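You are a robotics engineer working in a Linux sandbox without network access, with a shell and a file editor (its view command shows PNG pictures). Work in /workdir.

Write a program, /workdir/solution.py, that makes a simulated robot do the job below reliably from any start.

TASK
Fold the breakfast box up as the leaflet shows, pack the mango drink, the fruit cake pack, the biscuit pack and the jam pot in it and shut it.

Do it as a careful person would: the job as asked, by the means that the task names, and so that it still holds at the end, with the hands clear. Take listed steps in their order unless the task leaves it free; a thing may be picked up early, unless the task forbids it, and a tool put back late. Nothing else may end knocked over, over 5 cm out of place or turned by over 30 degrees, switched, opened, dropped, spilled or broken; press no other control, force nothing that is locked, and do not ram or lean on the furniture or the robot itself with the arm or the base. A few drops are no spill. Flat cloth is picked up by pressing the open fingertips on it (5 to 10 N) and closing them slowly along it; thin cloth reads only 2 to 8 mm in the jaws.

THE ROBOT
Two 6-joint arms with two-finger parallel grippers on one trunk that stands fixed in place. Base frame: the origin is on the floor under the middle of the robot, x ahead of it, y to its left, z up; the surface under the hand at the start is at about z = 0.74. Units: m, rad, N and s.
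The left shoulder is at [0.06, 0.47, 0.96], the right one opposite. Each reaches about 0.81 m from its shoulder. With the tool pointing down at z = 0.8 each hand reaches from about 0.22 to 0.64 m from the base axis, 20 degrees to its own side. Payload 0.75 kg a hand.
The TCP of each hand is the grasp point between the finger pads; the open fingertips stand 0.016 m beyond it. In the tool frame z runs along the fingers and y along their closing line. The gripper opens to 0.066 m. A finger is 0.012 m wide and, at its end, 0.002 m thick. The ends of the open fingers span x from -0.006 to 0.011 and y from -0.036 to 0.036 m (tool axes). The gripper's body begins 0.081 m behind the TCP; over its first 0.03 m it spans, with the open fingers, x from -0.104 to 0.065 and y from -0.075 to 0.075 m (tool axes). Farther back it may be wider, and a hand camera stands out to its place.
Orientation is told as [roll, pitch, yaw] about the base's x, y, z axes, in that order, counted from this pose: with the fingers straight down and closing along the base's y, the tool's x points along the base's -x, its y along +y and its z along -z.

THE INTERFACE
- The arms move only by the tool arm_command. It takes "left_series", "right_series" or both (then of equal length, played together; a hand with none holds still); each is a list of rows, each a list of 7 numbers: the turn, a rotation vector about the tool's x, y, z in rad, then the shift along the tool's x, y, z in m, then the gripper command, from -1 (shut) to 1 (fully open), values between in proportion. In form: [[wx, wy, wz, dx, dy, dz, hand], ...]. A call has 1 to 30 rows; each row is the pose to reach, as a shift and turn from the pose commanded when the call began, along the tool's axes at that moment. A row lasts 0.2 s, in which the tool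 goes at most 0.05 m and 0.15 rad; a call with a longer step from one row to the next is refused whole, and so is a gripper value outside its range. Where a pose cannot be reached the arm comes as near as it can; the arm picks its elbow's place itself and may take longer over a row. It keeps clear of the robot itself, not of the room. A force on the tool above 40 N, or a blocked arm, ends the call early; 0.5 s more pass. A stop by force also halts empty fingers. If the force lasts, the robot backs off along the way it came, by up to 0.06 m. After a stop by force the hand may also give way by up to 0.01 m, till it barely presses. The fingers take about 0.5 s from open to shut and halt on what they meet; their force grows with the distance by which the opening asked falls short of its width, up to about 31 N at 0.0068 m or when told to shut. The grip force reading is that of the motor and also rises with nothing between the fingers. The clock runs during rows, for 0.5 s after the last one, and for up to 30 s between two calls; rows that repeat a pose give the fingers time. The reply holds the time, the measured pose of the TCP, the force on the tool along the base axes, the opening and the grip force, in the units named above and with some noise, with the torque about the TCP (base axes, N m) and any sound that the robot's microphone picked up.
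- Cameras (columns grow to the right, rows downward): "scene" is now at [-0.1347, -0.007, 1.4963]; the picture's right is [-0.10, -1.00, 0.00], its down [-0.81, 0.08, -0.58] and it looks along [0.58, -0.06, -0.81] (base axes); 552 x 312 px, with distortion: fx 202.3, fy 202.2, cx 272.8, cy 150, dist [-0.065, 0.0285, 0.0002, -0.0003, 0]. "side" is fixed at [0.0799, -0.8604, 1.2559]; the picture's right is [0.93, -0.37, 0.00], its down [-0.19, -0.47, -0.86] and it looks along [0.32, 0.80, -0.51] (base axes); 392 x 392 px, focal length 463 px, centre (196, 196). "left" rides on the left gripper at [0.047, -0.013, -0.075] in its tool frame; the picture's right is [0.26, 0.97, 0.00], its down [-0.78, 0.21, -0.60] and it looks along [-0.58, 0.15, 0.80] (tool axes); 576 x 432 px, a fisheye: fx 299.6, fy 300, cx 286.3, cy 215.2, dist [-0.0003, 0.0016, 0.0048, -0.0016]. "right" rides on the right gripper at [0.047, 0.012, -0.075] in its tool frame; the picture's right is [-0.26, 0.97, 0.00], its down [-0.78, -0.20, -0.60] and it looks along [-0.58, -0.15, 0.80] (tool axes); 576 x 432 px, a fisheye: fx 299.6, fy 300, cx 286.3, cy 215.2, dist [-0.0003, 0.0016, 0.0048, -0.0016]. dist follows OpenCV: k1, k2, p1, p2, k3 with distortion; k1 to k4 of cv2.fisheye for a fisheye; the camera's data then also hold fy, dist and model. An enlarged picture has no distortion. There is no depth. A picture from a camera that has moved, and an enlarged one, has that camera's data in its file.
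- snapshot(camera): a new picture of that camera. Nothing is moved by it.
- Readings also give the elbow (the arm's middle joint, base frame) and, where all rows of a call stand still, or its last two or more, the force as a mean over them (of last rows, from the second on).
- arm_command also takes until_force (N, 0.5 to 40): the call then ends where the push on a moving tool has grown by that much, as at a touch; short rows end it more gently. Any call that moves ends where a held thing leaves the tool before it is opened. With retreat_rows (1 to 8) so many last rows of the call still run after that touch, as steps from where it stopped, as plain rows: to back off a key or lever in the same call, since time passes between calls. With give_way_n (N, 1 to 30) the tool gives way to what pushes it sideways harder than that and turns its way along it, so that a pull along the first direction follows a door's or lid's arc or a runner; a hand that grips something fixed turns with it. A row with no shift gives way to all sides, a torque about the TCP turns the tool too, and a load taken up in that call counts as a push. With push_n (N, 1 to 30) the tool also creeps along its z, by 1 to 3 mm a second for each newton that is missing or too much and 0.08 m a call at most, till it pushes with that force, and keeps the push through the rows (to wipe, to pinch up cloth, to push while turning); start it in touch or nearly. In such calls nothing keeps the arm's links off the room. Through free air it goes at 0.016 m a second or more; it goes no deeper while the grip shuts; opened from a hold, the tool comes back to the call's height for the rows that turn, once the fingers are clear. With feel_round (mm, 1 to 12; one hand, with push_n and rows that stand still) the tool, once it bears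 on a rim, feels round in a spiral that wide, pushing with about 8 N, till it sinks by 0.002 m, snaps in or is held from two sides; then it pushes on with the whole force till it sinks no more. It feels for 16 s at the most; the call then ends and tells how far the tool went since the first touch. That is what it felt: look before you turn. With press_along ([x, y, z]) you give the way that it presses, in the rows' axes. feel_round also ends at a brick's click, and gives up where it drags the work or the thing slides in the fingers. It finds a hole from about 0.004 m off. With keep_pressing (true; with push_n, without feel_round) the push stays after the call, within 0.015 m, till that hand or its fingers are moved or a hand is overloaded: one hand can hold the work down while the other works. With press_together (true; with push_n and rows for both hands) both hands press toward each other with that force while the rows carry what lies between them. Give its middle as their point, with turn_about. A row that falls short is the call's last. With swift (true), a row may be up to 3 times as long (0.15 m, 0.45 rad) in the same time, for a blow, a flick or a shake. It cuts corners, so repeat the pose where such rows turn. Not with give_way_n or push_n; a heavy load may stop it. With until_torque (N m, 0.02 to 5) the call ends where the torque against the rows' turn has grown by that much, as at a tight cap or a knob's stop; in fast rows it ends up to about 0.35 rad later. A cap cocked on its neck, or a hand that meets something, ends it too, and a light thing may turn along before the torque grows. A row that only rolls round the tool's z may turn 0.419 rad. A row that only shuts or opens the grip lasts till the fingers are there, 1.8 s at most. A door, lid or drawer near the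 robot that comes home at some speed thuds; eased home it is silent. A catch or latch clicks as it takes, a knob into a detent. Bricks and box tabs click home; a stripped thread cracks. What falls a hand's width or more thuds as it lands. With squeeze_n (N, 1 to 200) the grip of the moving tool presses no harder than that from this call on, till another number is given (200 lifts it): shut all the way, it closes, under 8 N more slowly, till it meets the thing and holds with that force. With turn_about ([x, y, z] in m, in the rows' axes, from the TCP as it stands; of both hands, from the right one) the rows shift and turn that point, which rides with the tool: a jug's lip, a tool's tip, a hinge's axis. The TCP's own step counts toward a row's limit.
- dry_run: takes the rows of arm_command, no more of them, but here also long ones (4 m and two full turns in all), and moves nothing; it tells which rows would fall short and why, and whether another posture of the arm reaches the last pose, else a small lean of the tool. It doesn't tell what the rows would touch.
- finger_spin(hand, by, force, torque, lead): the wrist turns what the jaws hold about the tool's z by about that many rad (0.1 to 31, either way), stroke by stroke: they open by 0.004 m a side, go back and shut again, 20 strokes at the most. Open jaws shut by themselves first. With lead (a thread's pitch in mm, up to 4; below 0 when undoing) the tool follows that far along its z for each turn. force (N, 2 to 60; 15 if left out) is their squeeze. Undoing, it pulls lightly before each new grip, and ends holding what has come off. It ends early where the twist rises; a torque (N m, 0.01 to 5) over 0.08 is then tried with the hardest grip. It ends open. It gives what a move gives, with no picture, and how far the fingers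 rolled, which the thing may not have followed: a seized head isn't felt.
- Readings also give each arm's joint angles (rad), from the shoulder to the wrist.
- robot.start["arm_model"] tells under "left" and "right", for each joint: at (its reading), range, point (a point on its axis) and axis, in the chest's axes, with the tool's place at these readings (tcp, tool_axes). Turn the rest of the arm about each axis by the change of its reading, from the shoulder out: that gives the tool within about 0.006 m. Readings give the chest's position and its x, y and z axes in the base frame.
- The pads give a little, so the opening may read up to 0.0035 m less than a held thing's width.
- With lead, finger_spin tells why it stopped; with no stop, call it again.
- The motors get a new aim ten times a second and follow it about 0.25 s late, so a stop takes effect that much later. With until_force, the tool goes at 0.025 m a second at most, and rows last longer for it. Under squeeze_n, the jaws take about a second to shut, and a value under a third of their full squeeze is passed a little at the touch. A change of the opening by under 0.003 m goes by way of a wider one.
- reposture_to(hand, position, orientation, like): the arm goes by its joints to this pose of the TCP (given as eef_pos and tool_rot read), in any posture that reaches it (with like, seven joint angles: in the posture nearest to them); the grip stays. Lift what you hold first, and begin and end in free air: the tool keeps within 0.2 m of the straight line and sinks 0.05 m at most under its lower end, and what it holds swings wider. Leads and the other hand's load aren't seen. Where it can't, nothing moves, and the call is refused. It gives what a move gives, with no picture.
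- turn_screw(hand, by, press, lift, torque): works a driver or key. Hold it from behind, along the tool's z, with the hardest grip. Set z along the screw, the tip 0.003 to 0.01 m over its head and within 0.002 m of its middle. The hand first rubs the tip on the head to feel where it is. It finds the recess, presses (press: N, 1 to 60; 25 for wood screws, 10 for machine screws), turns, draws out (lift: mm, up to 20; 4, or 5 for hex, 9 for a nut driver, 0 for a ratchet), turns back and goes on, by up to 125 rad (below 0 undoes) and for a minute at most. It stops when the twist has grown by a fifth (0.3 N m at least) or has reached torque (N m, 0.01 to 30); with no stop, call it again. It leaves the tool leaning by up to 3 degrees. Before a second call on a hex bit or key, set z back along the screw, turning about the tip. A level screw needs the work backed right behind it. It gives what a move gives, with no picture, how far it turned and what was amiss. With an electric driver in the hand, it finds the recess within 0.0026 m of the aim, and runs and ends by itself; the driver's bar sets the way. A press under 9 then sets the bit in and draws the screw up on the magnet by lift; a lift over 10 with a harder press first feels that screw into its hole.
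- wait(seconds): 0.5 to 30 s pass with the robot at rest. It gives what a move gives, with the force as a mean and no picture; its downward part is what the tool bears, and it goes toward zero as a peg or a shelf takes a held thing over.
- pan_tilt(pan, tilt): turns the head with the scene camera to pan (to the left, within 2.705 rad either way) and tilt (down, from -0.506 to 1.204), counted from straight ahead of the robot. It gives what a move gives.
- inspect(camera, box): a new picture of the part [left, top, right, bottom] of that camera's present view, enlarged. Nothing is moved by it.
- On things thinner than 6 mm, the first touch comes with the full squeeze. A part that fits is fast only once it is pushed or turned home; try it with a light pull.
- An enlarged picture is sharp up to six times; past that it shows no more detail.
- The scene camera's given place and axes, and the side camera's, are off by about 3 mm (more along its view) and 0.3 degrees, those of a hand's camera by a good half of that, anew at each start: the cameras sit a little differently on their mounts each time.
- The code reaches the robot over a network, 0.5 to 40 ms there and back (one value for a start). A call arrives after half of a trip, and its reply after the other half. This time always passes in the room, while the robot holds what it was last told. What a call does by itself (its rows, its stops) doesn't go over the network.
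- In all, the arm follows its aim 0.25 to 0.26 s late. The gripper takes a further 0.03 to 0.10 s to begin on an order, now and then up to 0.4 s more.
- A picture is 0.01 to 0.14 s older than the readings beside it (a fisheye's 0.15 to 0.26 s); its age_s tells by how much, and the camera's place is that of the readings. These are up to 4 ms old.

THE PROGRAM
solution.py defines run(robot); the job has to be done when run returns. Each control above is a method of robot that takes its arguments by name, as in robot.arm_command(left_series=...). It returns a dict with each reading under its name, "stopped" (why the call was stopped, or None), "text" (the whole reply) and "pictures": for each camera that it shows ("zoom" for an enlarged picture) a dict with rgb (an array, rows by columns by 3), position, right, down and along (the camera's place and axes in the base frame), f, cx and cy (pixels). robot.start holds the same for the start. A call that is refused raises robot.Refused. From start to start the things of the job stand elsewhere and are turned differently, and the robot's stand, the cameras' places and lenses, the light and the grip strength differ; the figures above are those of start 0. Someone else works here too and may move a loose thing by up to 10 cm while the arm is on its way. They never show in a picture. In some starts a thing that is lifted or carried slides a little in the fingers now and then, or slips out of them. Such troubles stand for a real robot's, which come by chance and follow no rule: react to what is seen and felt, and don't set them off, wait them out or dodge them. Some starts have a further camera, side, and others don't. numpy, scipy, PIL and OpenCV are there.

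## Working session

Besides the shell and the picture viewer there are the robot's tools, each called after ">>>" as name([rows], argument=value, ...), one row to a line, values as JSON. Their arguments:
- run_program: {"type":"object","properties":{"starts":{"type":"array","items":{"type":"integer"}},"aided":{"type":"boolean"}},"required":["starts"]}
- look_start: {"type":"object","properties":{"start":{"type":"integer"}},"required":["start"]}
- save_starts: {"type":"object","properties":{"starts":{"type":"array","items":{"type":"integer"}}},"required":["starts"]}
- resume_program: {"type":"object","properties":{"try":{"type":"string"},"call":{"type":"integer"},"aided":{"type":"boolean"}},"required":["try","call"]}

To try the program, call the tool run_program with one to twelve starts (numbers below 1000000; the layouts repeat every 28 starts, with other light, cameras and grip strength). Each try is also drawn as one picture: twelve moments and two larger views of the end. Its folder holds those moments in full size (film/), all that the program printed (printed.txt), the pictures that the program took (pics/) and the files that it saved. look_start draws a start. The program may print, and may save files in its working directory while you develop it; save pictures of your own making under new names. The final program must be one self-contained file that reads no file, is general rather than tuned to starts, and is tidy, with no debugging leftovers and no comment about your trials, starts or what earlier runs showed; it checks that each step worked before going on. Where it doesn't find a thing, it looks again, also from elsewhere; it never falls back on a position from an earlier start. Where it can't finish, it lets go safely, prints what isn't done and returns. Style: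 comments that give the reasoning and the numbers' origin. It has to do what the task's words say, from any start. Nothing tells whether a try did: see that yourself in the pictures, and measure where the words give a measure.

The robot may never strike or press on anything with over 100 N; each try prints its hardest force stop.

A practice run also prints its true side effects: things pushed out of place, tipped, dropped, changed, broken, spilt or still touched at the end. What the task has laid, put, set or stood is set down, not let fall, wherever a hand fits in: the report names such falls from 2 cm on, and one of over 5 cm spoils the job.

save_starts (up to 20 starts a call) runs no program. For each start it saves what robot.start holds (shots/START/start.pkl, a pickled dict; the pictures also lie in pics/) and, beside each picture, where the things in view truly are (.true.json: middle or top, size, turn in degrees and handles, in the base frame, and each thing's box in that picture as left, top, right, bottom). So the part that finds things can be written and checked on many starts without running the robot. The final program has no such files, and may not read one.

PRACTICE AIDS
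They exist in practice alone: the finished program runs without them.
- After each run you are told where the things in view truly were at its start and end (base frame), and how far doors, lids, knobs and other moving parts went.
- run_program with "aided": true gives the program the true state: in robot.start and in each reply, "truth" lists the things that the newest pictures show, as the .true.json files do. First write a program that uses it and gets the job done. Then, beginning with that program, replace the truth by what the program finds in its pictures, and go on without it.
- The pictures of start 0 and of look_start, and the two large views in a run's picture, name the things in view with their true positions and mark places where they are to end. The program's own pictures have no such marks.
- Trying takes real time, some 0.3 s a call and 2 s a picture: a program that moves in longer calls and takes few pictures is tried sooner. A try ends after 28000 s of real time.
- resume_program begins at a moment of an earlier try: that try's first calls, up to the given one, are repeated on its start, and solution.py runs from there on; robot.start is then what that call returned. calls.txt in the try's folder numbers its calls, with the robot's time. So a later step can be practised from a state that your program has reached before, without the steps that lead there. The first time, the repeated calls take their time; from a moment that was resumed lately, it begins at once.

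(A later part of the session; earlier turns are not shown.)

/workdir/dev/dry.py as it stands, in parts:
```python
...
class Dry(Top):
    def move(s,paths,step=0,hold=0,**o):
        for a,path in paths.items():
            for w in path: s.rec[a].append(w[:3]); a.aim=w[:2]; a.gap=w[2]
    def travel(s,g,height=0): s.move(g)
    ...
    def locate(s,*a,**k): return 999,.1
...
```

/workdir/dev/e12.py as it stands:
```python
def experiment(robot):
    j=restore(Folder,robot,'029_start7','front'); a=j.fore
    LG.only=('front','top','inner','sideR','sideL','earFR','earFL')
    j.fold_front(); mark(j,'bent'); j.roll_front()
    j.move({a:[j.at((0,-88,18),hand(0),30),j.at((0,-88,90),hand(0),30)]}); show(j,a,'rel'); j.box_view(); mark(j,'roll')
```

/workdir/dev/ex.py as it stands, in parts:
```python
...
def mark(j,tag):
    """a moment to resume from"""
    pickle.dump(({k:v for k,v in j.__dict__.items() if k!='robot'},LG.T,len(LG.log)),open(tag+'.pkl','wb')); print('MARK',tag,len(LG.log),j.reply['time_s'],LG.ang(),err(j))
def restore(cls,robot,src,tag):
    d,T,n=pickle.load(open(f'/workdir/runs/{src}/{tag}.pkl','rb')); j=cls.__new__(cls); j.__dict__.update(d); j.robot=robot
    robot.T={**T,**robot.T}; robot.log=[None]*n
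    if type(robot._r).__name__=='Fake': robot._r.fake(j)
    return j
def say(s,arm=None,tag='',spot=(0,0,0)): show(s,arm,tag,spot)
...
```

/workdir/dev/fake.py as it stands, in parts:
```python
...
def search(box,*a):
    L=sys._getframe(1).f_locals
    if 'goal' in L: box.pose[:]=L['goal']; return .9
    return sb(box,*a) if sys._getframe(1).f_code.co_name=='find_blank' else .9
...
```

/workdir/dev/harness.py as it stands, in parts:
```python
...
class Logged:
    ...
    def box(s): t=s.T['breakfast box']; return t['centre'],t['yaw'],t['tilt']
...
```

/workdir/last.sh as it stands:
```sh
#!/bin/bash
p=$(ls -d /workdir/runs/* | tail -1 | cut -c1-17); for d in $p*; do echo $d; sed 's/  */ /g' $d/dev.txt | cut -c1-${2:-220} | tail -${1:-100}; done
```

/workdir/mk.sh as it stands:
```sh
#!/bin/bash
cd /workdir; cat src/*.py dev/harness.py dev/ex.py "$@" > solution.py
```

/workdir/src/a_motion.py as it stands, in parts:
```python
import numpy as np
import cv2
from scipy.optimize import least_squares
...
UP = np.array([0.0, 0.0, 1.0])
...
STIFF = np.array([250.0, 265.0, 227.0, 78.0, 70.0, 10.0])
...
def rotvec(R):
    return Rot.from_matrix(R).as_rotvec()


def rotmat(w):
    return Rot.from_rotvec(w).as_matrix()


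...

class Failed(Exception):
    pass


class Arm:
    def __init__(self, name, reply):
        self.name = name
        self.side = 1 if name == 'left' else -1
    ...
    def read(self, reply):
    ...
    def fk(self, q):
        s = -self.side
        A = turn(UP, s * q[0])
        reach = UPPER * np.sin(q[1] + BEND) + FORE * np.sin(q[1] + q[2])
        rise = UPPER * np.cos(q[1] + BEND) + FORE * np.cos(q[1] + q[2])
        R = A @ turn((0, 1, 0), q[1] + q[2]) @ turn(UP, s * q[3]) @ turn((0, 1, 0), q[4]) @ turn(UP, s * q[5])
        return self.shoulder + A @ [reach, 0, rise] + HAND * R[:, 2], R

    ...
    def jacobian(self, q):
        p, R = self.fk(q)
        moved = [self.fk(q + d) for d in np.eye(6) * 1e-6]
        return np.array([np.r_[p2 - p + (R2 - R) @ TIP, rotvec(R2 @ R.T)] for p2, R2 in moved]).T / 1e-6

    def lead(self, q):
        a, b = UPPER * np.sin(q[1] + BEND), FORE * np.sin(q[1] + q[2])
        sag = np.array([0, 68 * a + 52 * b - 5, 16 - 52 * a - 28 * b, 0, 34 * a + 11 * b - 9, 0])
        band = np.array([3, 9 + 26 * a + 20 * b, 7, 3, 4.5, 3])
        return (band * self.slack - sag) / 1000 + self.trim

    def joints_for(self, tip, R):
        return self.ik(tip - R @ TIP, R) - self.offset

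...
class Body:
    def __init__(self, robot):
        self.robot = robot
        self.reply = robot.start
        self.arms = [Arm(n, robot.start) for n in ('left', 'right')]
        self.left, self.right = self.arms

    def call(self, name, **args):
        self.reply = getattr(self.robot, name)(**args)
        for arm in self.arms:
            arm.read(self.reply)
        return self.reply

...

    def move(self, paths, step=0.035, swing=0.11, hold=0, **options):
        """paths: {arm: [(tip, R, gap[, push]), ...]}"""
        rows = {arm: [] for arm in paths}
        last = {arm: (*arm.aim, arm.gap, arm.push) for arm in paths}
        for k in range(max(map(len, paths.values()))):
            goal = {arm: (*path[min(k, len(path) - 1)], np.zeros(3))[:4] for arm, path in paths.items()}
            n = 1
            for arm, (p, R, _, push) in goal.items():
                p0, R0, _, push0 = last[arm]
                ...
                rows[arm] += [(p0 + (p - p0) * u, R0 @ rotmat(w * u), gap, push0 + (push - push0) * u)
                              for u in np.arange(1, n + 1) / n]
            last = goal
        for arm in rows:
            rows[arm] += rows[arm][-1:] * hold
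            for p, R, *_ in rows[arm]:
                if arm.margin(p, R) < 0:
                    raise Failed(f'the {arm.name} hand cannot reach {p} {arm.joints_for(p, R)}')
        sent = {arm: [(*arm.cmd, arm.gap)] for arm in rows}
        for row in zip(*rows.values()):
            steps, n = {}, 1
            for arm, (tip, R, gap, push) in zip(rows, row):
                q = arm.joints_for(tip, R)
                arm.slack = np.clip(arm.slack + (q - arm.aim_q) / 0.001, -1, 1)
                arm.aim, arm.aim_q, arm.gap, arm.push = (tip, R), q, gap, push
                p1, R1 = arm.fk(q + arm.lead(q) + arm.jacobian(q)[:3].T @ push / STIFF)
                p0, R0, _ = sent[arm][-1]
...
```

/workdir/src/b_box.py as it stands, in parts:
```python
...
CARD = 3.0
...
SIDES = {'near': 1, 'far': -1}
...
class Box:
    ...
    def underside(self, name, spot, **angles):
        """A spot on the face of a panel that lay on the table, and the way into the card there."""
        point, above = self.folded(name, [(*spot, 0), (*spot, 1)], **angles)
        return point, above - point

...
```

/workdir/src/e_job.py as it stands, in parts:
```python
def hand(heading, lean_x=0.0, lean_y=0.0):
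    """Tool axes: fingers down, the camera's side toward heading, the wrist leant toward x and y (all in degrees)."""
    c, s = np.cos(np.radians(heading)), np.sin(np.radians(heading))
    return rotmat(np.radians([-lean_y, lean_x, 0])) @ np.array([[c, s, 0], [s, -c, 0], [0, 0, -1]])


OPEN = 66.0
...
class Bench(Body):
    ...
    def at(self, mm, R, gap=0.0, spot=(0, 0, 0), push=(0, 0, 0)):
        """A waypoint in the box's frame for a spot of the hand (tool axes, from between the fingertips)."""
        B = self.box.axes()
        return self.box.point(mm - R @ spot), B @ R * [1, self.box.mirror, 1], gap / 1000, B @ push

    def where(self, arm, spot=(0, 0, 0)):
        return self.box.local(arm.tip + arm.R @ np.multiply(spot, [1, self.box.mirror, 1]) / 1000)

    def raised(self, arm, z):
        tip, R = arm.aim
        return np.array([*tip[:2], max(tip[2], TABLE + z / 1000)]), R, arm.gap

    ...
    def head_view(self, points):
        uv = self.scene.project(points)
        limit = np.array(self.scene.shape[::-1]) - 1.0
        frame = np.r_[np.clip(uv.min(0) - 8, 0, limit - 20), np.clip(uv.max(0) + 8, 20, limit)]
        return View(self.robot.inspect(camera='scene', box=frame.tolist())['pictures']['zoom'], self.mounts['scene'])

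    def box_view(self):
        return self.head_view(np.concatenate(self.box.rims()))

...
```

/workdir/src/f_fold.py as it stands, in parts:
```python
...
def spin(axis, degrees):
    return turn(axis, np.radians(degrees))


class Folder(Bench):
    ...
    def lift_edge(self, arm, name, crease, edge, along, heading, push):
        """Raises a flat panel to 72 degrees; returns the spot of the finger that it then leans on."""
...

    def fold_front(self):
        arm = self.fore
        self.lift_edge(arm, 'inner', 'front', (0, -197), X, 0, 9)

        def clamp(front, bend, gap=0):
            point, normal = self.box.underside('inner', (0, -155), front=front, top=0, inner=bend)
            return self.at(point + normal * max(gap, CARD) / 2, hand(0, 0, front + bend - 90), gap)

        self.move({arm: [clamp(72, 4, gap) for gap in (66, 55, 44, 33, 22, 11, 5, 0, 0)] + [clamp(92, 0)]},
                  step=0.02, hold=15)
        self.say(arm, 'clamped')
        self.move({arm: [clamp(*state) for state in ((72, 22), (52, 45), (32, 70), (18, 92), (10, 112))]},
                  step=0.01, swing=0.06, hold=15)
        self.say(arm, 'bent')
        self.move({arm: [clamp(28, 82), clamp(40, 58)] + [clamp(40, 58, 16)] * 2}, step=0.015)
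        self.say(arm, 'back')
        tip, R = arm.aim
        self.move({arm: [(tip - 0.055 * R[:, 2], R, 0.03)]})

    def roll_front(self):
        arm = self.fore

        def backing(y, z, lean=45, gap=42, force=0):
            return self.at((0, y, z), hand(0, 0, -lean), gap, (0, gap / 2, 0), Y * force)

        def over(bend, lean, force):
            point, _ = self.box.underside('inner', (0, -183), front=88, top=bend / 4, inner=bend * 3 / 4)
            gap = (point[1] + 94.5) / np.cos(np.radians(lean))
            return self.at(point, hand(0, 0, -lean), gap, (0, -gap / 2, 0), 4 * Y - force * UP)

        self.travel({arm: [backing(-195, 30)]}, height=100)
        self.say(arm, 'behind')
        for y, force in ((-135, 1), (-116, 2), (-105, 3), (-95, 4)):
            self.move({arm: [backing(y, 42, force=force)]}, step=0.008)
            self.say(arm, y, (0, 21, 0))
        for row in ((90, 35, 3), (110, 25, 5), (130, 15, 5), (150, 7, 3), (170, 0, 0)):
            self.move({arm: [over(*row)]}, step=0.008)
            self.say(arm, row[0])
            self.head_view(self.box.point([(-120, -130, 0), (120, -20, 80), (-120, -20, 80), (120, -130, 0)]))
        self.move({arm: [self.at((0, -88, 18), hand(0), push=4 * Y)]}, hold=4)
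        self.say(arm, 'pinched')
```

```bash
cd /workdir
cp src/f_fold.py dev/f_fold_clamp.txt; python3 - <<'E'
s=open('src/f_fold.py').read()
i=s.index("    def fold_front")
s=s[:i]+'''    def bracing(self, z=CARD, gap=OPEN, force=0):
        upright = hand(-90)
        return self.at((-64, 40, z), spin(Y, 25) @ spin(X, -18) @ upright, gap, upright.T @ (gap / 2, 5, 0), -UP * force)

    def fold_front(self):
        arm, x = self.fore, 56
        self.travel({self.rear: [self.bracing(12), self.bracing(), self.bracing(force=24)]})
        self.lift_edge(arm, 'inner', 'front', (x, -197), X, 0, 9)
        tip, R = self.rear.aim
        self.move({self.rear: [(tip + R[:, 1] * np.sign(-R[0, 1]) * u / 2000, R, (OPEN - u) / 1000, self.rear.push)
                               for u in (5, 10, 14, 18)]})
        self.say(self.rear, 'braced')

        def pushing(front, bend, heading, lean_x, lean_y, gap, force, extra=(0, 0, 0)):
            top = min(bend, 95)
            point, normal = self.box.underside('inner', (x, -181), front=front, top=top, inner=bend - top)
            return self.at(point - 2 * normal, hand(heading, lean_x, lean_y), gap, (0, gap / 2, 0), normal * force + extra)

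        for rows in ([(80, 0, -30, 0, -15, 66, 3), (88, 0, -60, 8, -12, 66, 3), (90, 0, -85, 18, -8, 66, 4)],
                     [(90, 20, -85, 25, -5, 66, 7), (90, 40, -85, 30, 0, 66, 7), (90, 55, -85, 30, 0, 66, 6)],
                     [(90, 60, -85, 30, 0, 57, 6), (90, 70, -85, 30, 0, 47, 6, -3 * X)],
                     [(90, 90, -85, 20, 0, 43, 6, (-3, 2, 0)), (90, 110, -85, 10, 0, 41, 8, (-3, 4, 0))],
                     [(90, 110, -95, 8, 0, 66, 8, 4 * Y), (90, 110, -180, 0, -10, 66, 8, 4 * Y)],
                     [(90, 110, -180, 0, -10, gap, 8, 4 * Y) for gap in (58, 50, 42)],
                     [(90, 130, -180, 0, -10, 36, 8, 8 * Y), (90, 150, -180, 0, -5, 28, 8, 9 * Y)],
                     [(90, 165, -180, 0, 0, 20, 8, 9 * Y)]):
            self.move({arm: [pushing(*row) for row in rows]}, step=0.008)
            self.say(arm, rows[-1][:3], (0, arm.gap * 500, 0))
            self.head_view(self.box.point([(-120, -130, 0), (120, -20, 80), (-120, -20, 80), (120, -130, 0)]))
        self.move({arm: [self.at((x, -88, 18), hand(-180), push=3 * Y)]}, hold=4)
        self.say(arm, 'pinched')
        self.move({arm: [self.at((x, -88, z), hand(-180), 30) for z in (18, 18, 90)]})
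'''
open('src/f_fold.py','w').write(s)
open('dev/e12.py','w').write('''def experiment(robot):
    j=restore(Folder,robot,'029_start7','front'); a=j.fore
    LG.only=('front','top','inner','sideR','sideL','earFR','earFL')
    j.fold_front(); j.box_view(); mark(j,'roll')
''')
E
./mk.sh dev/e12.py; CL=14 python3 dev/fake.py 7
```

```text
7 | sim time | 259.9 | lines | 14
```

```bash
cd /workdir && python3 - <<'E'
s=open('src/f_fold.py').read()
s=s.replace("[(90, 110, -95, 8, 0, 66, 8, 4 * Y), (90, 110, -180, 0, -10, 66, 8, 4 * Y)]","[(90, 110, -90 - 9 * u, 10 - u, -u, 66, 8, 4 * Y) for u in range(0, 11, 2)]")
open('src/f_fold.py','w').write(s)
E
./mk.sh dev/e12.py; CL=14 python3 dev/fake.py 7
```

```text
7 | sim time | 260.1 | lines | 14
```

>>> resume_program(try="029_start7", call=117, aided=true)

```text
start 7: the program ran to its end; ended at 256 s after 20 calls; force stops 0; side effects: hk box roll is still touched; hk box inner is still touched; hk box right side is still touched; hk box right front ear is still touched; picture: runs/032_start7/film.png
truly, at the start (base frame, m): breakfast box middle [0.462, 0.07, 0.741], turned -175.0 degrees; mango drink middle [0.319, 0.318, 0.756], turned 78.0 degrees; breakfast box inside top [0.462, 0.068, 0.743], turned -175.0 degrees; fruit cake pack middle [0.329, 0.442, 0.756], turned -48.0 degrees; biscuit pack middle [0.327, -0.371, 0.753], turned -134.0 degrees; jam pot middle [0.445, -0.479, 0.757], turned 174.0 degrees; breakfast box inner wall middle [0.446, 0.244, 0.741], turned to -0.0 degrees (shut 90.0, open 0.0); breakfast box wall top middle [0.448, 0.215, 0.741], turned to -0.0 degrees (shut 90.0, open 0.0); breakfast box front wall middle [0.451, 0.187, 0.741], turned to -0.0 degrees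 (shut 90.0, open 0.0); breakfast box right lid wing middle [0.373, -0.172, 0.741], turned to 0.0 degrees (shut 90.0, open 0.0); breakfast box right back ear middle [0.352, -0.058, 0.741], turned to 0.0 degrees (shut 90.0, open 0.0); breakfast box right front ear middle [0.329, 0.175, 0.741], turned to -0.0 degrees (shut 90.0, open 0.0); breakfast box left front ear middle [0.572, 0.198, 0.741], turned to -0.0 degrees (shut 90.0, open 0.0); breakfast box lid middle [0.484, -0.158, 0.741], turned to 0.0 degrees (shut 90.0, open 0.0); breakfast box back wall middle [0.473, -0.047, 0.741], turned to -0.0 degrees (shut 90.0, open 0.0); breakfast box right side middle [0.341, 0.058, 0.741], turned to 0.0 degrees (shut 90.0, open 0.0)
truly, at the end (base frame, m): breakfast box middle [0.435, 0.036, 0.741], turned 166.0 degrees; mango drink middle [0.319, 0.318, 0.756], turned 78.0 degrees; breakfast box inside top [0.435, 0.035, 0.743], turned 166.0 degrees; fruit cake pack middle [0.329, 0.442, 0.756], turned -48.0 degrees; biscuit pack middle [0.327, -0.371, 0.753], turned -133.0 degrees; jam pot middle [0.445, -0.479, 0.757], turned 174.0 degrees; breakfast box left side middle [0.531, 0.013, 0.767], turned to 85.8 degrees (shut 90.0, open 0.0); breakfast box right front ear middle [0.386, 0.134, 0.771], turned to 99.7 degrees (shut 90.0, open 0.0); breakfast box left back ear middle [0.483, -0.065, 0.769], turned to 92.3 degrees (shut 90.0, open 0.0); breakfast box right side middle [0.338, 0.06, 0.767], turned to 82.0 degrees (shut 90.0, open 0.0); breakfast box inner wall middle [0.45, 0.095, 0.799], turned to 32.9 degrees (shut 90.0, open 0.0); breakfast box wall top middle [0.456, 0.122, 0.795], turned to 50.8 degrees (shut 90.0, open 0.0); breakfast box front wall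 middle [0.457, 0.125, 0.767], turned to 91.2 degrees (shut 90.0, open 0.0); breakfast box left front ear middle [0.523, 0.098, 0.769], turned to 106.1 degrees (shut 90.0, open 0.0); breakfast box back wall middle [0.408, -0.078, 0.741], turned to 0.0 degrees (shut 90.0, open 0.0); breakfast box right back ear middle [0.345, -0.032, 0.771], turned to 91.0 degrees (shut 90.0, open 0.0)
truly, parts that move: breakfast box inner wall turns from 90 (shut) to 0 (open) degrees: -0 at the start, -0 to 32.9 on the way, 32.9 at the end; breakfast box wall top turns from 90 (shut) to 0 (open) degrees: -0 at the start, -0.1 to 75.7 on the way, 50.8 at the end; breakfast box front wall turns from 90 (shut) to 0 (open) degrees: -0 at the start, -0 to 91.2 on the way, 91.2 at the end; breakfast box right lid wing turns from 90 (shut) to 0 (open) degrees: 0 at the start, 0 to 0 on the way, 0 at the end; breakfast box right back ear turns from 90 (shut) to 0 (open) degrees: 0 at the start, 0 to 91.4 on the way, 91 at the end; breakfast box right front ear turns from 90 (shut) to 0 (open) degrees: -0 at the start, -0 to 99.7 on the way, 99.7 at the end; breakfast box left front ear turns from 90 (shut) to 0 (open) degrees: -0 at the start, -0 to 106.3 on the way, 106.1 at the end; breakfast box lid turns from 90 (shut) to 0 (open) degrees: 0 at the start, -0.1 to 0 on the way, -0.1 at the end
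```

```bash
cd /workdir && ./last.sh 16 170
```

```text
/workdir/runs/032_start7
hooked 125 234.8 l [ 54.2 -198.5 4.5] F [-5. -7. -4.] 66.0 front=2.8 top=1.1 sideR=78.0 sideL=76.0 earFR=86.6 earFL=82.4 err[ 4.3 3.5 -0. ]
arc 126 238.2 l [ 53.5 -180. 52.1] F [ 1. -6. -3.] 66.0 front=19.8 top=12.3 inner=11.2 sideR=78.0 sideL=76.0 earFR=86.6 earFL=82.4 err[ 4.3 3.9 -0.2]
up 127 241.3 l [ 54.5 -119.6 85.4] F [ 5. -6. 2.] 66.0 front=64.0 top=7.9 inner=6.9 sideR=78.0 sideL=76.0 earFR=86.6 earFL=82.4 err[ 4.5 4.1 -0.3]
braced 128 243.3 r [-86.4 36.7 14.7] F [-6. -3. 15.] 46.6 front=63.0 top=5.9 inner=5.2 sideR=77.9 sideL=86.6 earFR=86.6 earFL=86.4 err[ 7.7 8.7 -1.7]
(90, 0, -85) 129 247.1 l [ 53.5 -91.8 94.5] F [-6. 3. -2.] 66.0 front=83.9 top=5.1 inner=4.4 sideR=77.8 sideL=86.9 earFR=88.0 earFL=88.9 err[ 8.3 8.9 -1.6]
(90, 55, -85) 131 249.3 l [ 48.6 -67.8 86.7] F [ 8. -22. 22.] 64.6 front=90.6 top=16.1 inner=12.2 sideR=86.5 sideL=86.9 earFR=93.0 earFL=93.0 err[ 8.3 10.3 -2. ]
(90, 70, -85) 133 250.5 l [ 51.4 -60.6 71.3] F [ 6. -11. 12.] 46.6 front=90.6 top=40.7 inner=13.4 sideR=90.1 sideL=87.0 earFR=93.1 earFL=92.9 err[ 8.3 10.3 -2. ]
(90, 110, -85) 135 252.0 l [ 51.3 -52.2 59. ] F [ 18. -16. 23.] 44.5 front=90.8 top=75.6 inner=12.7 sideR=86.7 sideL=88.0 earFR=98.1 earFL=96.2 err[ 7.7 11.5 -2.3] tilt 2
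 !! 137 arm_command stopped in row 15 (left hand): the arm was blocked (hand on something outside); the commanded pose is now the measured one {'stopped in row 15 (left h
experiment:877 fold_front:803 move:172 Error Failed('stopped: stopped in row 15 (left hand): the arm was blocked (hand on something outside); the commanded pose is now th
```

```bash
cd /workdir && ls runs/032_start7/pics | head -30 && python3 dev/sheet.py runs/032_start7 zoom 3 400 129 140; cat dev/sheet.py
```

```text
147_zoom.json
147_zoom.png
150_zoom.json
150_zoom.png
151_left.json
151_left.png
162_zoom.json
162_zoom.png
164_zoom.json
164_zoom.png
166_zoom.json
166_zoom.png
168_zoom.json
168_zoom.png
import sys,glob,cv2,numpy as np,os
# sheet.py run pattern cols width [first last]
d=sorted(glob.glob('/workdir/runs/'+sys.argv[1]+'*'))[-1]; fs=sorted(f for p in sys.argv[2].split(',') for f in glob.glob(d+'/pics/*'+p+'*.png')); cols=int(sys.argv[3]); w=int(sys.argv[4])
if len(sys.argv)>5: fs=[f for f in fs if int(sys.argv[5])<=int(os.path.basename(f)[:3])<=int(sys.argv[6])]
ims=[cv2.imread(f) for f in fs]; h=min(int(w*i.shape[0]/i.shape[1]) for i in ims); h=max(h,int(np.median([w*i.shape[0]/i.shape[1] for i in ims])*.9)) if h<np.median([w*i.shape[0]/i.shape[1] for i in ims])-2 else h
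S=np.zeros((h*-(-len(fs)//cols),w*cols,3),np.uint8)
for k,(f,i) in enumerate(zip(fs,ims)):
    s=min(w/i.shape[1],h/i.shape[0]); i=cv2.resize(i,None,fx=s,fy=s,interpolation=cv2.INTER_AREA)[:h,:w].copy(); cv2.putText(i,os.path.basename(f)[:3],(3,15),0,.5,(0,0,255),1)
    S[k//cols*h:k//cols*h+i.shape[0],k%cols*w:k%cols*w+i.shape[1]]=i
cv2.imwrite('/workdir/pics/g.png',S)Traceback (most recent call last):
  File "/workdir/dev/sheet.py", line 3, in <module>
    d=sorted(glob.glob('/workdir/runs/'+sys.argv[1]+'*'))[-1]; fs=sorted(f for p in sys.argv[2].split(',') for f in glob.glob(d+'/pics/*'+p+'*.png')); cols=int(sys.argv[3]); w=int(sys.argv[4])
      ~~~~~~~~~~~~~~~~~~~~~~~~~~~~~~~~~~~~~~~~~~~~~~~~~~~^^^^
IndexError: list index out of range
```

```bash
cd /workdir && python3 dev/sheet.py 032 zoom 2 560 162 170
```

```text
(no output)
```

View /workdir/pics/g.png

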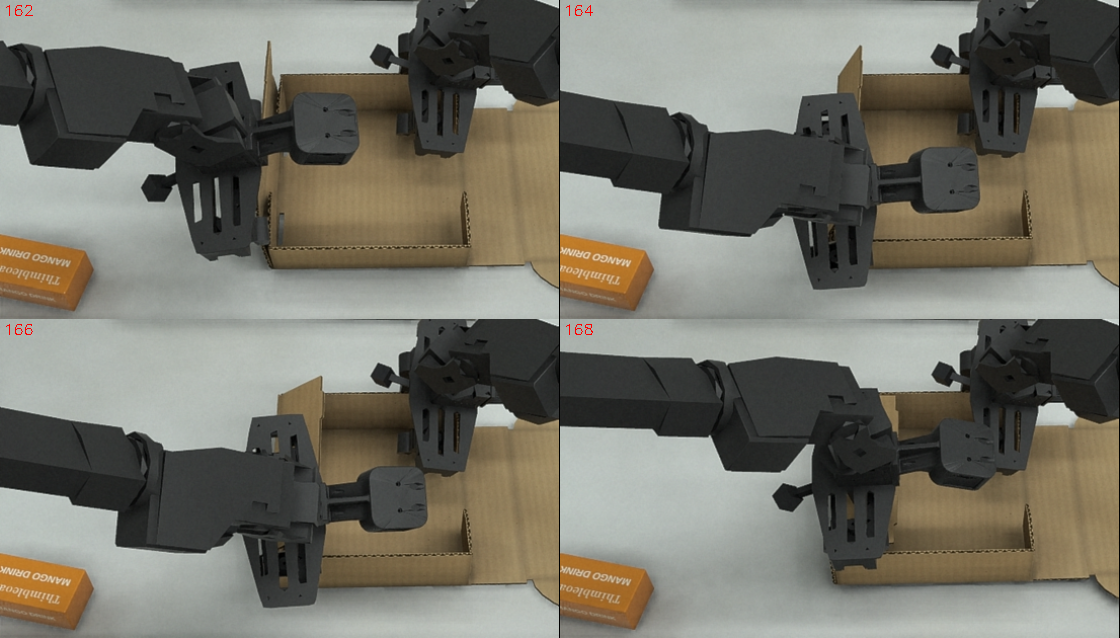

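```bash
cd /workdir
python3 - <<'E'
s=open('dev/f_fold_clamp.txt').read()
i=s.index("    def fold_front")
s=s[:i]+'''    def bracing(self, side, z=CARD, force=0, shut=0.0):
        s, upright = SIDES[side], hand(-90)
        lean = 12 if s > 0 else 25
        gap = OPEN + shut * (34 * np.cos(np.radians(lean)) + 48.5 * np.sin(np.radians(lean)) - 8 - OPEN)
        return self.at((64 * s, 40, z), spin(Y, -s * lean) @ spin(X, -20) @ upright, gap,
                       upright.T @ (-s * gap / 2, 5, 0), -UP * force)

    def straddle(self, side):
        self.travel({self.rear: [self.bracing(side, 12), self.bracing(side), self.bracing(side, force=22)]}, height=80)

    def brace(self, side):
        self.move({self.rear: [self.bracing(side, force=22, shut=u / 6) for u in range(1, 7) for _ in range(2)]})
        self.box.angles[side + ' side'] = 90
        self.say(self.rear, 'braced')
        self.locate()

'''+s[i:]
s=s.replace("""        self.lift_edge(arm, 'inner', 'front', (0, -197), X, 0, 9)
""","""        self.move({arm: [self.raised(arm, 100), self.at((0, -260, 100), hand(0))]})
        self.straddle('near')
        self.brace('near')
        self.lift_edge(arm, 'inner', 'front', (0, -197), X, 0, 9)
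""")
i=s.index("        self.travel({arm: [backing(-195")
s=s[:i]+'''        self.travel({arm: [backing(-195, 30)]}, height=100)
        self.move({arm: [backing(y, 42, force=force) for y, force in ((-135, 1), (-116, 2), (-105, 4), (-92, 9))]}, step=0.012)
        self.say(arm, 'backed', (0, 21, 0))
        self.move({arm: [over(90, 35, 3), over(97, 32, 14)]}, step=0.008)
        self.say(arm, 'pinned')
        self.move({self.rear: [self.bracing('near', 8, 0, 1)] + [self.bracing('near', 8)] * 3})
        self.straddle('far')
        self.say(arm, 'moved')
        self.move({arm: [over(80, 38, 3)]}, step=0.008)
        self.brace('far')
        for row in ((95, 33, 5), (110, 25, 5), (130, 15, 5), (150, 7, 3), (170, 0, 0)):
            self.move({arm: [over(*row)]}, step=0.008)
            self.say(arm, row[0])
            self.head_view(self.box.point([(-120, -130, 0), (120, -20, 80), (-120, -20, 80), (120, -130, 0)]))
        self.move({arm: [self.at((0, -88, 25), hand(0), push=4 * Y)]}, hold=4)
        self.say(arm, 'pinched')
        self.move({arm: [self.at((0, -88, z), hand(0), 30) for z in (25, 25, 90)]})
'''
s=s.replace("gap = (point[1] + 94.5) / np.cos","gap = (point[1] + 92.5) / np.cos").replace("front=88, top=bend / 4, inner=bend * 3 / 4","front=90, top=bend / 8, inner=bend * 7 / 8").replace("4 * Y - force * UP","8 * Y - force * UP")
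open('src/f_fold.py','w').write(s)
open('dev/e12.py','w').write('''def experiment(robot):
    j=restore(Folder,robot,'029_start7','front'); a=j.fore
    LG.only=('front','top','inner','sideR','sideL','earFR','earFL')
    j.fold_front(); mark(j,'bent'); j.roll_front(); j.box_view(); mark(j,'roll')
''')
E
./mk.sh dev/e12.py; CL=14 python3 dev/fake.py 7
```

```text
7 | sim time | 283.6 | lines | 19
```

>>> resume_program(try="029_start7", call=117, aided=true)

```text
start 7: the program ran to its end; ended at 290 s after 40 calls; force stops 0; side effects: hk box is still touched; hk box left side is still touched; picture: runs/033_start7/film.png
truly, at the start (base frame, m): breakfast box middle [0.462, 0.07, 0.741], turned -175.0 degrees; mango drink middle [0.319, 0.318, 0.756], turned 78.0 degrees; breakfast box inside top [0.462, 0.068, 0.743], turned -175.0 degrees; fruit cake pack middle [0.329, 0.442, 0.756], turned -48.0 degrees; biscuit pack middle [0.327, -0.371, 0.753], turned -134.0 degrees; jam pot middle [0.445, -0.479, 0.757], turned 174.0 degrees; breakfast box inner wall middle [0.446, 0.244, 0.741], turned to -0.0 degrees (shut 90.0, open 0.0); breakfast box wall top middle [0.448, 0.215, 0.741], turned to -0.0 degrees (shut 90.0, open 0.0); breakfast box front wall middle [0.451, 0.187, 0.741], turned to -0.0 degrees (shut 90.0, open 0.0); breakfast box right lid wing middle [0.373, -0.172, 0.741], turned to 0.0 degrees (shut 90.0, open 0.0); breakfast box right back ear middle [0.352, -0.058, 0.741], turned to 0.0 degrees (shut 90.0, open 0.0); breakfast box right front ear middle [0.329, 0.175, 0.741], turned to -0.0 degrees (shut 90.0, open 0.0); breakfast box left front ear middle [0.572, 0.198, 0.741], turned to -0.0 degrees (shut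 90.0, open 0.0); breakfast box lid middle [0.484, -0.158, 0.741], turned to 0.0 degrees (shut 90.0, open 0.0); breakfast box back wall middle [0.473, -0.047, 0.741], turned to -0.0 degrees (shut 90.0, open 0.0); breakfast box right side middle [0.341, 0.058, 0.741], turned to 0.0 degrees (shut 90.0, open 0.0)
truly, at the end (base frame, m): breakfast box middle [0.427, 0.02, 0.741], turned 178.0 degrees; mango drink middle [0.319, 0.318, 0.756], turned 78.0 degrees; breakfast box inside top [0.427, 0.018, 0.743], turned 178.0 degrees; fruit cake pack middle [0.329, 0.442, 0.756], turned -48.0 degrees; biscuit pack middle [0.325, -0.372, 0.753], turned -132.0 degrees; jam pot middle [0.445, -0.479, 0.757], turned 174.0 degrees; breakfast box left back ear middle [0.492, -0.069, 0.766], turned to 92.2 degrees (shut 90.0, open 0.0); breakfast box inner wall middle [0.431, 0.134, 0.809], turned to 67.6 degrees (shut 90.0, open 0.0); breakfast box left side middle [0.523, 0.017, 0.767], turned to 92.0 degrees (shut 90.0, open 0.0); breakfast box wall top middle [0.431, 0.145, 0.784], turned to 1.4 degrees (shut 90.0, open 0.0); breakfast box front wall middle [0.431, 0.127, 0.762], turned to 51.6 degrees (shut 90.0, open 0.0); breakfast box left front ear middle [0.496, 0.106, 0.766], turned to 90.1 degrees (shut 90.0, open 0.0); breakfast box right front ear middle [0.357, 0.112, 0.773], turned to 86.9 degrees (shut 90.0, open 0.0); breakfast box back wall middle [0.424, -0.097, 0.742], turned to 0.1 degrees (shut 90.0, open 0.0); breakfast box right back ear middle [0.351, -0.065, 0.772], turned to 91.1 degrees (shut 90.0, open 0.0); breakfast box right side middle [0.326, 0.023, 0.767], turned to 78.2 degrees (shut 90.0, open 0.0)
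truly, parts that move: breakfast box inner wall turns from 90 (shut) to 0 (open) degrees: -0 at the start, -0 to 119.6 on the way, 67.6 at the end; breakfast box wall top turns from 90 (shut) to 0 (open) degrees: -0 at the start, -0.1 to 13.9 on the way, 1.4 at the end; breakfast box front wall turns from 90 (shut) to 0 (open) degrees: -0 at the start, -0 to 90.6 on the way, 51.6 at the end; breakfast box right lid wing turns from 90 (shut) to 0 (open) degrees: 0 at the start, 0 to 0 on the way, 0 at the end; breakfast box right back ear turns from 90 (shut) to 0 (open) degrees: 0 at the start, 0 to 91.4 on the way, 91.1 at the end; breakfast box right front ear turns from 90 (shut) to 0 (open) degrees: -0 at the start, -0 to 92.3 on the way, 86.9 at the end; breakfast box left front ear turns from 90 (shut) to 0 (open) degrees: -0 at the start, -0 to 96 on the way, 90.1 at the end; breakfast box lid turns from 90 (shut) to 0 (open) degrees: 0 at the start, -0.1 to 0 on the way, -0.1 at the end
```

```bash
cd /workdir && ./last.sh 22 170
```

```text
/workdir/runs/033_start7
braced 120 229.3 r [89.2 36.3 8.8] F [15. 12. 26.] 39.1 sideR=92.0 sideL=76.0 earFR=86.6 earFL=82.4 err[11.6 9.3 0. ]
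hooked 128 238.9 l [ -3.2 -195.7 6.4] F [-8. -2. -5.] 66.0 front=2.5 top=2.0 inner=1.6 sideR=92.0 sideL=76.0 earFR=86.6 earFL=82.3 err[2.1 3.5 0.6]
arc 129 242.2 l [ -3.3 -180.5 52.4] F [ 0. -5. -3.] 66.0 front=20.6 top=11.1 inner=9.9 sideR=92.0 sideL=76.0 earFR=87.7 earFL=82.3 err[1.9 3.5 0.6]
up 130 245.2 l [ -0.6 -119.4 85.5] F [ 5. -7. 2.] 66.0 front=65.2 top=7.9 inner=6.8 sideR=92.0 sideL=76.0 earFR=88.8 earFL=82.3 err[1.7 3.5 0.6]
clamped 132 251.9 l [ -1.6 -92.6 66.3] F [ 5. -7. 2.] 2.0 front=86.0 top=3.8 inner=2.6 sideR=92.0 sideL=74.4 earFR=89.5 earFL=88.3 err[1.5 2.7 0.5]
bent 134 258.7 l [ -1.7 -142.2 19.9] F [ 2. -3. 4.] 2.0 front=11.0 top=9.7 inner=99.2 sideR=92.0 sideL=74.4 earFR=89.5 earFL=83.7 err[1.3 2.5 0.5]
back 135 260.6 l [ 1.1 -132.1 40.9] F [ 3. -4. 2.] 16.0 front=34.3 top=1.3 inner=55.8 sideR=92.0 sideL=74.4 earFR=89.5 earFL=83.6 err[1.3 2.1 0.3]
MARK bent 136 261.8 front=34.1 top=1.3 inner=55.7 sideR=92.0 sideL=74.4 earFR=89.5 earFL=83.6 err[1.3 2.1 0.3]
backed 138 268.3 l [ -0.7 -90.8 44.7] F [ 7. -10. 4.] 42.8 front=90.1 top=2.0 inner=61.2 sideR=92.0 sideL=74.1 earFR=89.6 earFL=93.2 err[1.1 2.1 0.2]
pinned 139 269.7 l [ -1.5 -72.8 54. ] F [ 4. -8. 20.] 43.5 front=90.5 top=4.6 inner=74.8 sideR=92.0 sideL=75.7 earFR=90.0 earFL=95.5 err[0.7 2.1 0.2]
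moved 141 275.7 l [ 3. -72.8 40.8] F [ 0. -3. 9.] 44.2 front=88.1 top=4.7 inner=98.7 sideR=80.0 sideL=80.0 earFR=89.2 earFL=89.2 err[1.7 2.5 0. ]
braced 143 279.8 r [-81.2 42.1 14.8] F [-12. -10. 13.] 45.2 front=86.8 top=4.2 inner=74.8 sideR=78.2 sideL=92.0 earFR=88.8 earFL=89.6 err[7.1 6.5 0.6]
95 145 281.5 l [ 1.3 -72.6 46.3] F [ 5. -8. 6.] 43.5 front=90.3 top=6.5 inner=86.2 sideR=78.3 sideL=92.0 earFR=90.7 earFL=89.8 err[ 5.4 2.1 -0. ]
110 147 283.0 l [ 0.9 -72.6 45.5] F [ 9. -10. 9.] 38.8 front=90.5 top=7.4 inner=92.8 sideR=79.3 sideL=92.0 earFR=90.8 earFL=90.0 err[ 5.4 2.5 -0.2]
130 149 284.5 l [ 0.2 -73.6 44.4] F [ 10. -12. 14.] 33.0 front=90.5 top=9.3 inner=100.5 sideR=80.6 sideL=92.0 earFR=90.8 earFL=90.0 err[ 5.4 3.1 -0. ]
150 151 285.5 l [ -0.5 -74.1 42.6] F [ 14. -15. 17.] 29.9 front=90.5 top=11.3 inner=106.5 sideR=81.5 sideL=92.0 earFR=90.7 earFL=90.1 err[ 5.4 3.1 -0. ]
170 153 286.5 l [ -0.6 -74.8 41.8] F [ 12. -12. 14.] 27.9 front=90.5 top=13.9 inner=110.4 sideR=82.4 sideL=92.0 earFR=90.7 earFL=90.1 err[5.2 3.7 0.1]
pinched 155 288.6 l [ -0.9 -77.5 40.9] F [ 2. -1. 22.] 22.4 front=90.5 top=13.0 inner=119.6 sideR=83.9 sideL=92.0 earFR=90.3 earFL=90.1 err[5.2 3.7 0.1]
MARK roll 157 290.2 front=51.6 top=1.4 inner=67.7 sideR=78.2 sideL=92.0 earFR=86.9 earFL=90.1 err[7.6 0.9 0.6]
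```

```bash
cd /workdir && python3 - <<'E'
s=open('src/f_fold.py').read()
s=s.replace("""        self.straddle('near')
        self.brace('near')
""","""        self.straddle('far')
        self.brace('far')
""")
i=s.index("        def over(bend, lean, force)")
s=s[:i]+'''        def over(bend, force):
            lean = np.interp(bend, (90, 165), (35, 0))
            point, _ = self.box.underside('inner', (0, -187), front=90, top=10, inner=bend - 10)
            gap = (point[1] + 93) / np.cos(np.radians(lean))
            return self.at(point, hand(0, 0, -lean), gap, (0, -gap / 2, 0), 6 * Y - force * UP)

        self.travel({arm: [backing(-195, 30)]}, height=100)
        self.move({arm: [backing(y, 42, force=force) for y, force in ((-135, 1), (-116, 2), (-105, 4), (-93, 7))]}, step=0.012)
        self.say(arm, 'backed', (0, 21, 0))
        bend = 80
        for _ in range(20):
            self.move({arm: [over(bend + 10, 14)]}, step=0.008, hold=5)
            _, y, z = self.where(arm, (0, -500 * arm.opening, 0))
            bend = 90 + np.degrees(np.arctan2(59.5 - z, y + 90.5))
            self.say(arm, round(bend), (0, -500 * arm.opening, 0))
            if bend > 160:
                break
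        self.move({arm: [self.at((0, -88, 22), hand(0), push=4 * Y)]}, hold=10)
        self.say(arm, 'pinched')
        self.move({arm: [self.at((0, -88, z), hand(0), 30) for z in (22, 22, 90)]})
'''
open('src/f_fold.py','w').write(s)
E
./mk.sh dev/e12.py; CL=14 python3 dev/fake.py 7
```

```text
7 | sim time | 289.7 | lines | 22
```

>>> resume_program(try="029_start7", call=117, aided=true)

```text
start 7: the program ran to its end; ended at 274 s after 24 calls; force stops 0; side effects: hk box front is still touched; hk box inner is still touched; hk box left side is still touched; picture: runs/034_start7/film.png
truly, at the start (base frame, m): breakfast box middle [0.462, 0.07, 0.741], turned -175.0 degrees; mango drink middle [0.319, 0.318, 0.756], turned 78.0 degrees; breakfast box inside top [0.462, 0.068, 0.743], turned -175.0 degrees; fruit cake pack middle [0.329, 0.442, 0.756], turned -48.0 degrees; biscuit pack middle [0.327, -0.371, 0.753], turned -134.0 degrees; jam pot middle [0.445, -0.479, 0.757], turned 174.0 degrees; breakfast box inner wall middle [0.446, 0.244, 0.741], turned to -0.0 degrees (shut 90.0, open 0.0); breakfast box wall top middle [0.448, 0.215, 0.741], turned to -0.0 degrees (shut 90.0, open 0.0); breakfast box front wall middle [0.451, 0.187, 0.741], turned to -0.0 degrees (shut 90.0, open 0.0); breakfast box right lid wing middle [0.373, -0.172, 0.741], turned to 0.0 degrees (shut 90.0, open 0.0); breakfast box right back ear middle [0.352, -0.058, 0.741], turned to 0.0 degrees (shut 90.0, open 0.0); breakfast box right front ear middle [0.329, 0.175, 0.741], turned to -0.0 degrees (shut 90.0, open 0.0); breakfast box left front ear middle [0.572, 0.198, 0.741], turned to -0.0 degrees (shut 90.0, open 0.0); breakfast box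 lid middle [0.484, -0.158, 0.741], turned to 0.0 degrees (shut 90.0, open 0.0); breakfast box back wall middle [0.473, -0.047, 0.741], turned to -0.0 degrees (shut 90.0, open 0.0); breakfast box right side middle [0.341, 0.058, 0.741], turned to 0.0 degrees (shut 90.0, open 0.0)
truly, at the end (base frame, m): breakfast box middle [0.43, 0.018, 0.741], turned 179.0 degrees; mango drink middle [0.319, 0.318, 0.756], turned 78.0 degrees; breakfast box inside top [0.43, 0.017, 0.743], turned 179.0 degrees; fruit cake pack middle [0.329, 0.442, 0.756], turned -48.0 degrees; biscuit pack middle [0.327, -0.371, 0.753], turned -134.0 degrees; jam pot middle [0.445, -0.479, 0.757], turned 174.0 degrees; breakfast box inner wall middle [0.431, 0.087, 0.787], turned to 108.0 degrees (shut 90.0, open 0.0); breakfast box wall top middle [0.431, 0.11, 0.796], turned to 10.3 degrees (shut 90.0, open 0.0); breakfast box front wall middle [0.431, 0.11, 0.767], turned to 89.5 degrees (shut 90.0, open 0.0); breakfast box left side middle [0.527, 0.017, 0.767], turned to 89.8 degrees (shut 90.0, open 0.0); breakfast box left back ear middle [0.497, -0.07, 0.767], turned to 92.3 degrees (shut 90.0, open 0.0); breakfast box left front ear middle [0.498, 0.106, 0.767], turned to 89.6 degrees (shut 90.0, open 0.0); breakfast box right front ear middle [0.36, 0.108, 0.771], turned to 89.5 degrees (shut 90.0, open 0.0); breakfast box back wall middle [0.428, -0.099, 0.742], turned to 0.1 degrees (shut 90.0, open 0.0); breakfast box right side middle [0.33, 0.02, 0.767], turned to 82.2 degrees (shut 90.0, open 0.0); breakfast box right back ear middle [0.357, -0.068, 0.771], turned to 91.2 degrees (shut 90.0, open 0.0)
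truly, parts that move: breakfast box inner wall turns from 90 (shut) to 0 (open) degrees: -0 at the start, -0 to 108 on the way, 108 at the end; breakfast box wall top turns from 90 (shut) to 0 (open) degrees: -0 at the start, -0.1 to 12 on the way, 10.3 at the end; breakfast box front wall turns from 90 (shut) to 0 (open) degrees: -0 at the start, -0 to 90.2 on the way, 89.5 at the end; breakfast box right lid wing turns from 90 (shut) to 0 (open) degrees: 0 at the start, 0 to 0 on the way, 0 at the end; breakfast box right back ear turns from 90 (shut) to 0 (open) degrees: 0 at the start, 0 to 91.4 on the way, 91.2 at the end; breakfast box right front ear turns from 90 (shut) to 0 (open) degrees: -0 at the start, -0 to 95.4 on the way, 89.5 at the end; breakfast box left front ear turns from 90 (shut) to 0 (open) degrees: -0 at the start, -0 to 89.7 on the way, 89.6 at the end; breakfast box lid turns from 90 (shut) to 0 (open) degrees: 0 at the start, -0.1 to 0 on the way, -0.1 at the end
```

```bash
cd /workdir && ./last.sh 32 150 | sed 's/err.*//' | grep -v '^hooked\|^arc\|^up\|^clamped\|^bent\|^back '
```

```text
/workdir/runs/034_start7
braced 120 229.9 r [-79. 40.3 13.8] F [-6. -5. 14.] 42.2 sideR=77.9 sideL=91.0 earFR=86.7? earFL=82.4 
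MARK bent 136 262.3 front=33.0 top=1.2 inner=55.9 sideR=77.8 sideL=90.1 earFR=86.9 earFL=85.8 
backed 138 268.9 l [ 0. -90.9 43.6] F [ 5. -7. 3.] 42.5 front=87.8 top=2.6 inner=65.2 sideR=77.7 sideL=90.7 earFR=89.0 earFL=89.5 
95 139 271.0 l [ 2.6 -49.9 56. ] F [ 1. -1. 10.] 50.7 front=88.5 top=6.7 inner=90.7 sideR=79.3 sideL=90.8 earFR=94.2 earFL=89.6 
103 140 273.0 l [ 2.8 -49.4 49.9] F [-1. 0. 10.] 45.6 front=90.2 top=6.0 inner=98.3 sideR=81.4 sideL=90.9 earFR=95.4 earFL=89.7 
 !! 141 arm_command stopped in row 3 (left hand): the held thing left the tool; the commanded pose is now the measured one {'stopped in row 3 (left ha
experiment:909 roll_front:832 move:172 Error Failed('stopped: stopped in row 3 (left hand): the held thing left the tool; the commanded pose is now th
```

```bash
cd /workdir
python3 - <<'E'
import pickle,glob
_,log=pickle.load(open('runs/034_start7/log.pkl','rb'))
print(log[-1][2]['text'][:1500].split('truth')[0])
for f in sorted(glob.glob('runs/00*/log.pkl')):
    try: _,log=pickle.load(open(f,'rb'))
    except Exception as e: continue
    d=[e for e in log if e and e[0]=='dry_run']
    if d: print(f,d[0][2]['text'][:600]); print(d[-1][2]['text'][:600]); break
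E
```

```text
time_s: 274.1
left_eef_pos: [0.429, 0.0991, 0.7865]
left_tool_rot: [-0.435, 0.023, -0.047]
left_contact_force: [4.3, -4.0, 2.0]
left_mean force: [-3.79, 3.54, 8.27]
left_torque: [0.06, 0.15, -0.12]
left_finger_gap: 0.0425
left_finger_force: 1.2
left_joint angles: [0.649, 0.695, 0.0, 1.539, 0.555, 0.75, 0.225]
left_elbow: [0.2491, 0.3259, 1.1521]
right_eef_pos: [0.5163, -0.0281, 0.7643]
right_tool_rot: [0.384, 0.3, -1.525]
right_contact_force: [-4.0, -4.8, 2.3]
right_mean force: [2.84, -0.64, 14.71]
right_torque: [0.2, -0.08, 0.05]
right_finger_gap: 0.0428
right_finger_force: 0.1
right_joint angles: [0.785, 0.956, 0.0, 1.112, -0.089, 0.595, 2.429]
right_elbow: [0.2579, -0.272, 1.0839]
left joints allow a turn about the tool's z of: [3.142, -2.793]
chest position: [-0.0002, -0.0002, 0.9601]
chest axes: [[1.0, 0.0, 0.0001], [0.0, 1.0, 0.0], [-0.0001, 0.0, 1.0]]
head pan, tilt: [-0.002, 0.951]
stopped in row 3 (left hand): the held thing left the tool; the commanded pose is now the measured one
runs/008_start20/log.pkl every row is in reach
left hand would fall short: row 1 (row 1: the arm would meet the robot's body; short by 0.065 m and 0.052 rad; no clear posture reaches the last pose from here)
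```

```bash
cd /workdir && python3 - <<'E'
s=open('src/a_motion.py').read()
s=s.replace("import numpy as np\n","import re\n\nimport numpy as np\n",1)
s=s.replace('''class Failed(Exception):
    pass
''','''class Failed(Exception):
    pass


class Slipped(Failed):
    pass
''')
i=s.index("        sent = {arm: [(*arm.cmd, arm.gap)] for arm in rows}")
s=s[:i]+'''        orders = []
        for row in zip(*rows.values()):
            orders.append({arm: (*arm.cmd, arm.gap) for arm in self.arms})
            for arm, (tip, R, gap, push) in zip(rows, row):
                q = arm.joints_for(tip, R)
                arm.slack = np.clip(arm.slack + (q - arm.aim_q) / 0.001, -1, 1)
                arm.aim, arm.aim_q, arm.gap, arm.push = (tip, R), q, gap, push
                orders[-1][arm] = *arm.fk(q + arm.lead(q) + arm.jacobian(q)[:3].T @ push / STIFF), gap
        moving = list(rows)
        while orders:
            done = self.send(moving, orders, options)
            stopped = self.reply['stopped'] or next((key for key in self.reply if 'out of reach' in key), None)
            if stopped:
                moving, self.astray = self.arms, True
                harmless = 'left the tool' in stopped and not carrying
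                for arm in self.arms:
                    arm.halt(forget=not harmless)
                if not harmless:
                    raise (Slipped if 'left the tool' in stopped else Failed)(stopped.split(';')[0])
                row = re.search(r'row (\\d+)', stopped)
                done = done[:int(row.group(1))] if row else done
                orders = orders[min(done[-1], len(orders) - 1):]
            else:
                orders = orders[done[-1] + 1:]
        return self.reply

    def send(self, arms, orders, options):
        """Plays as many of the orders as fit one call; returns which order each of its rows belongs to."""
        series, belongs = {arm: [] for arm in arms}, []
        origin = {arm: arm.cmd for arm in arms}
        for k, order in enumerate(orders):
            steps = {arm: (order[arm][0] - arm.cmd[0], rotvec(arm.cmd[1].T @ order[arm][1])) for arm in arms}
            n = 1 + int(max(max(np.linalg.norm(shift) / 0.048, np.linalg.norm(w) / 0.135) for shift, w in steps.values()))
            if belongs and len(belongs) + n > 20:
                break
            belongs += [k] * n
            for arm, (shift, w) in steps.items():
                (p0, R0), (p, R), grip = origin[arm], arm.cmd, float(np.clip(order[arm][2] / 0.033 - 1, -1, 1))
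                series[arm] += [[*rotvec(R0.T @ R @ rotmat(w * u)).tolist(), *(R0.T @ (p + shift * u - p0)).tolist(), grip]
                                for u in np.arange(1, n + 1) / n]
                arm.cmd = order[arm][:2]
        self.call('arm_command', **{arm.name + '_series': rows for arm, rows in series.items()}, **options)
        return belongs
'''
s=s.replace("def move(self, paths, step=0.035, swing=0.11, hold=0, **options):","def move(self, paths, step=0.035, swing=0.11, hold=0, carrying=False, **options):")
s=s.replace('''    def joints_for(self''','''    def halt(self, forget):
        """After a stop the robot aims at where the arm is."""
        self.slack = np.zeros(6)
        self.cmd = self.fk(self.q + self.lead(self.q))
        if forget:
            self.aim, self.aim_q, self.push = (self.tip, self.R), self.q, np.zeros(3)

    def joints_for(self''')
s=s.replace("        self.left, self.right = self.arms\n","        self.left, self.right = self.arms\n        self.astray = False\n")
open('src/a_motion.py','w').write(s)
E
./mk.sh dev/e12.py; CL=14 python3 dev/fake.py 7
```

```text
7 | sim time | 289.7 | lines | 22
```

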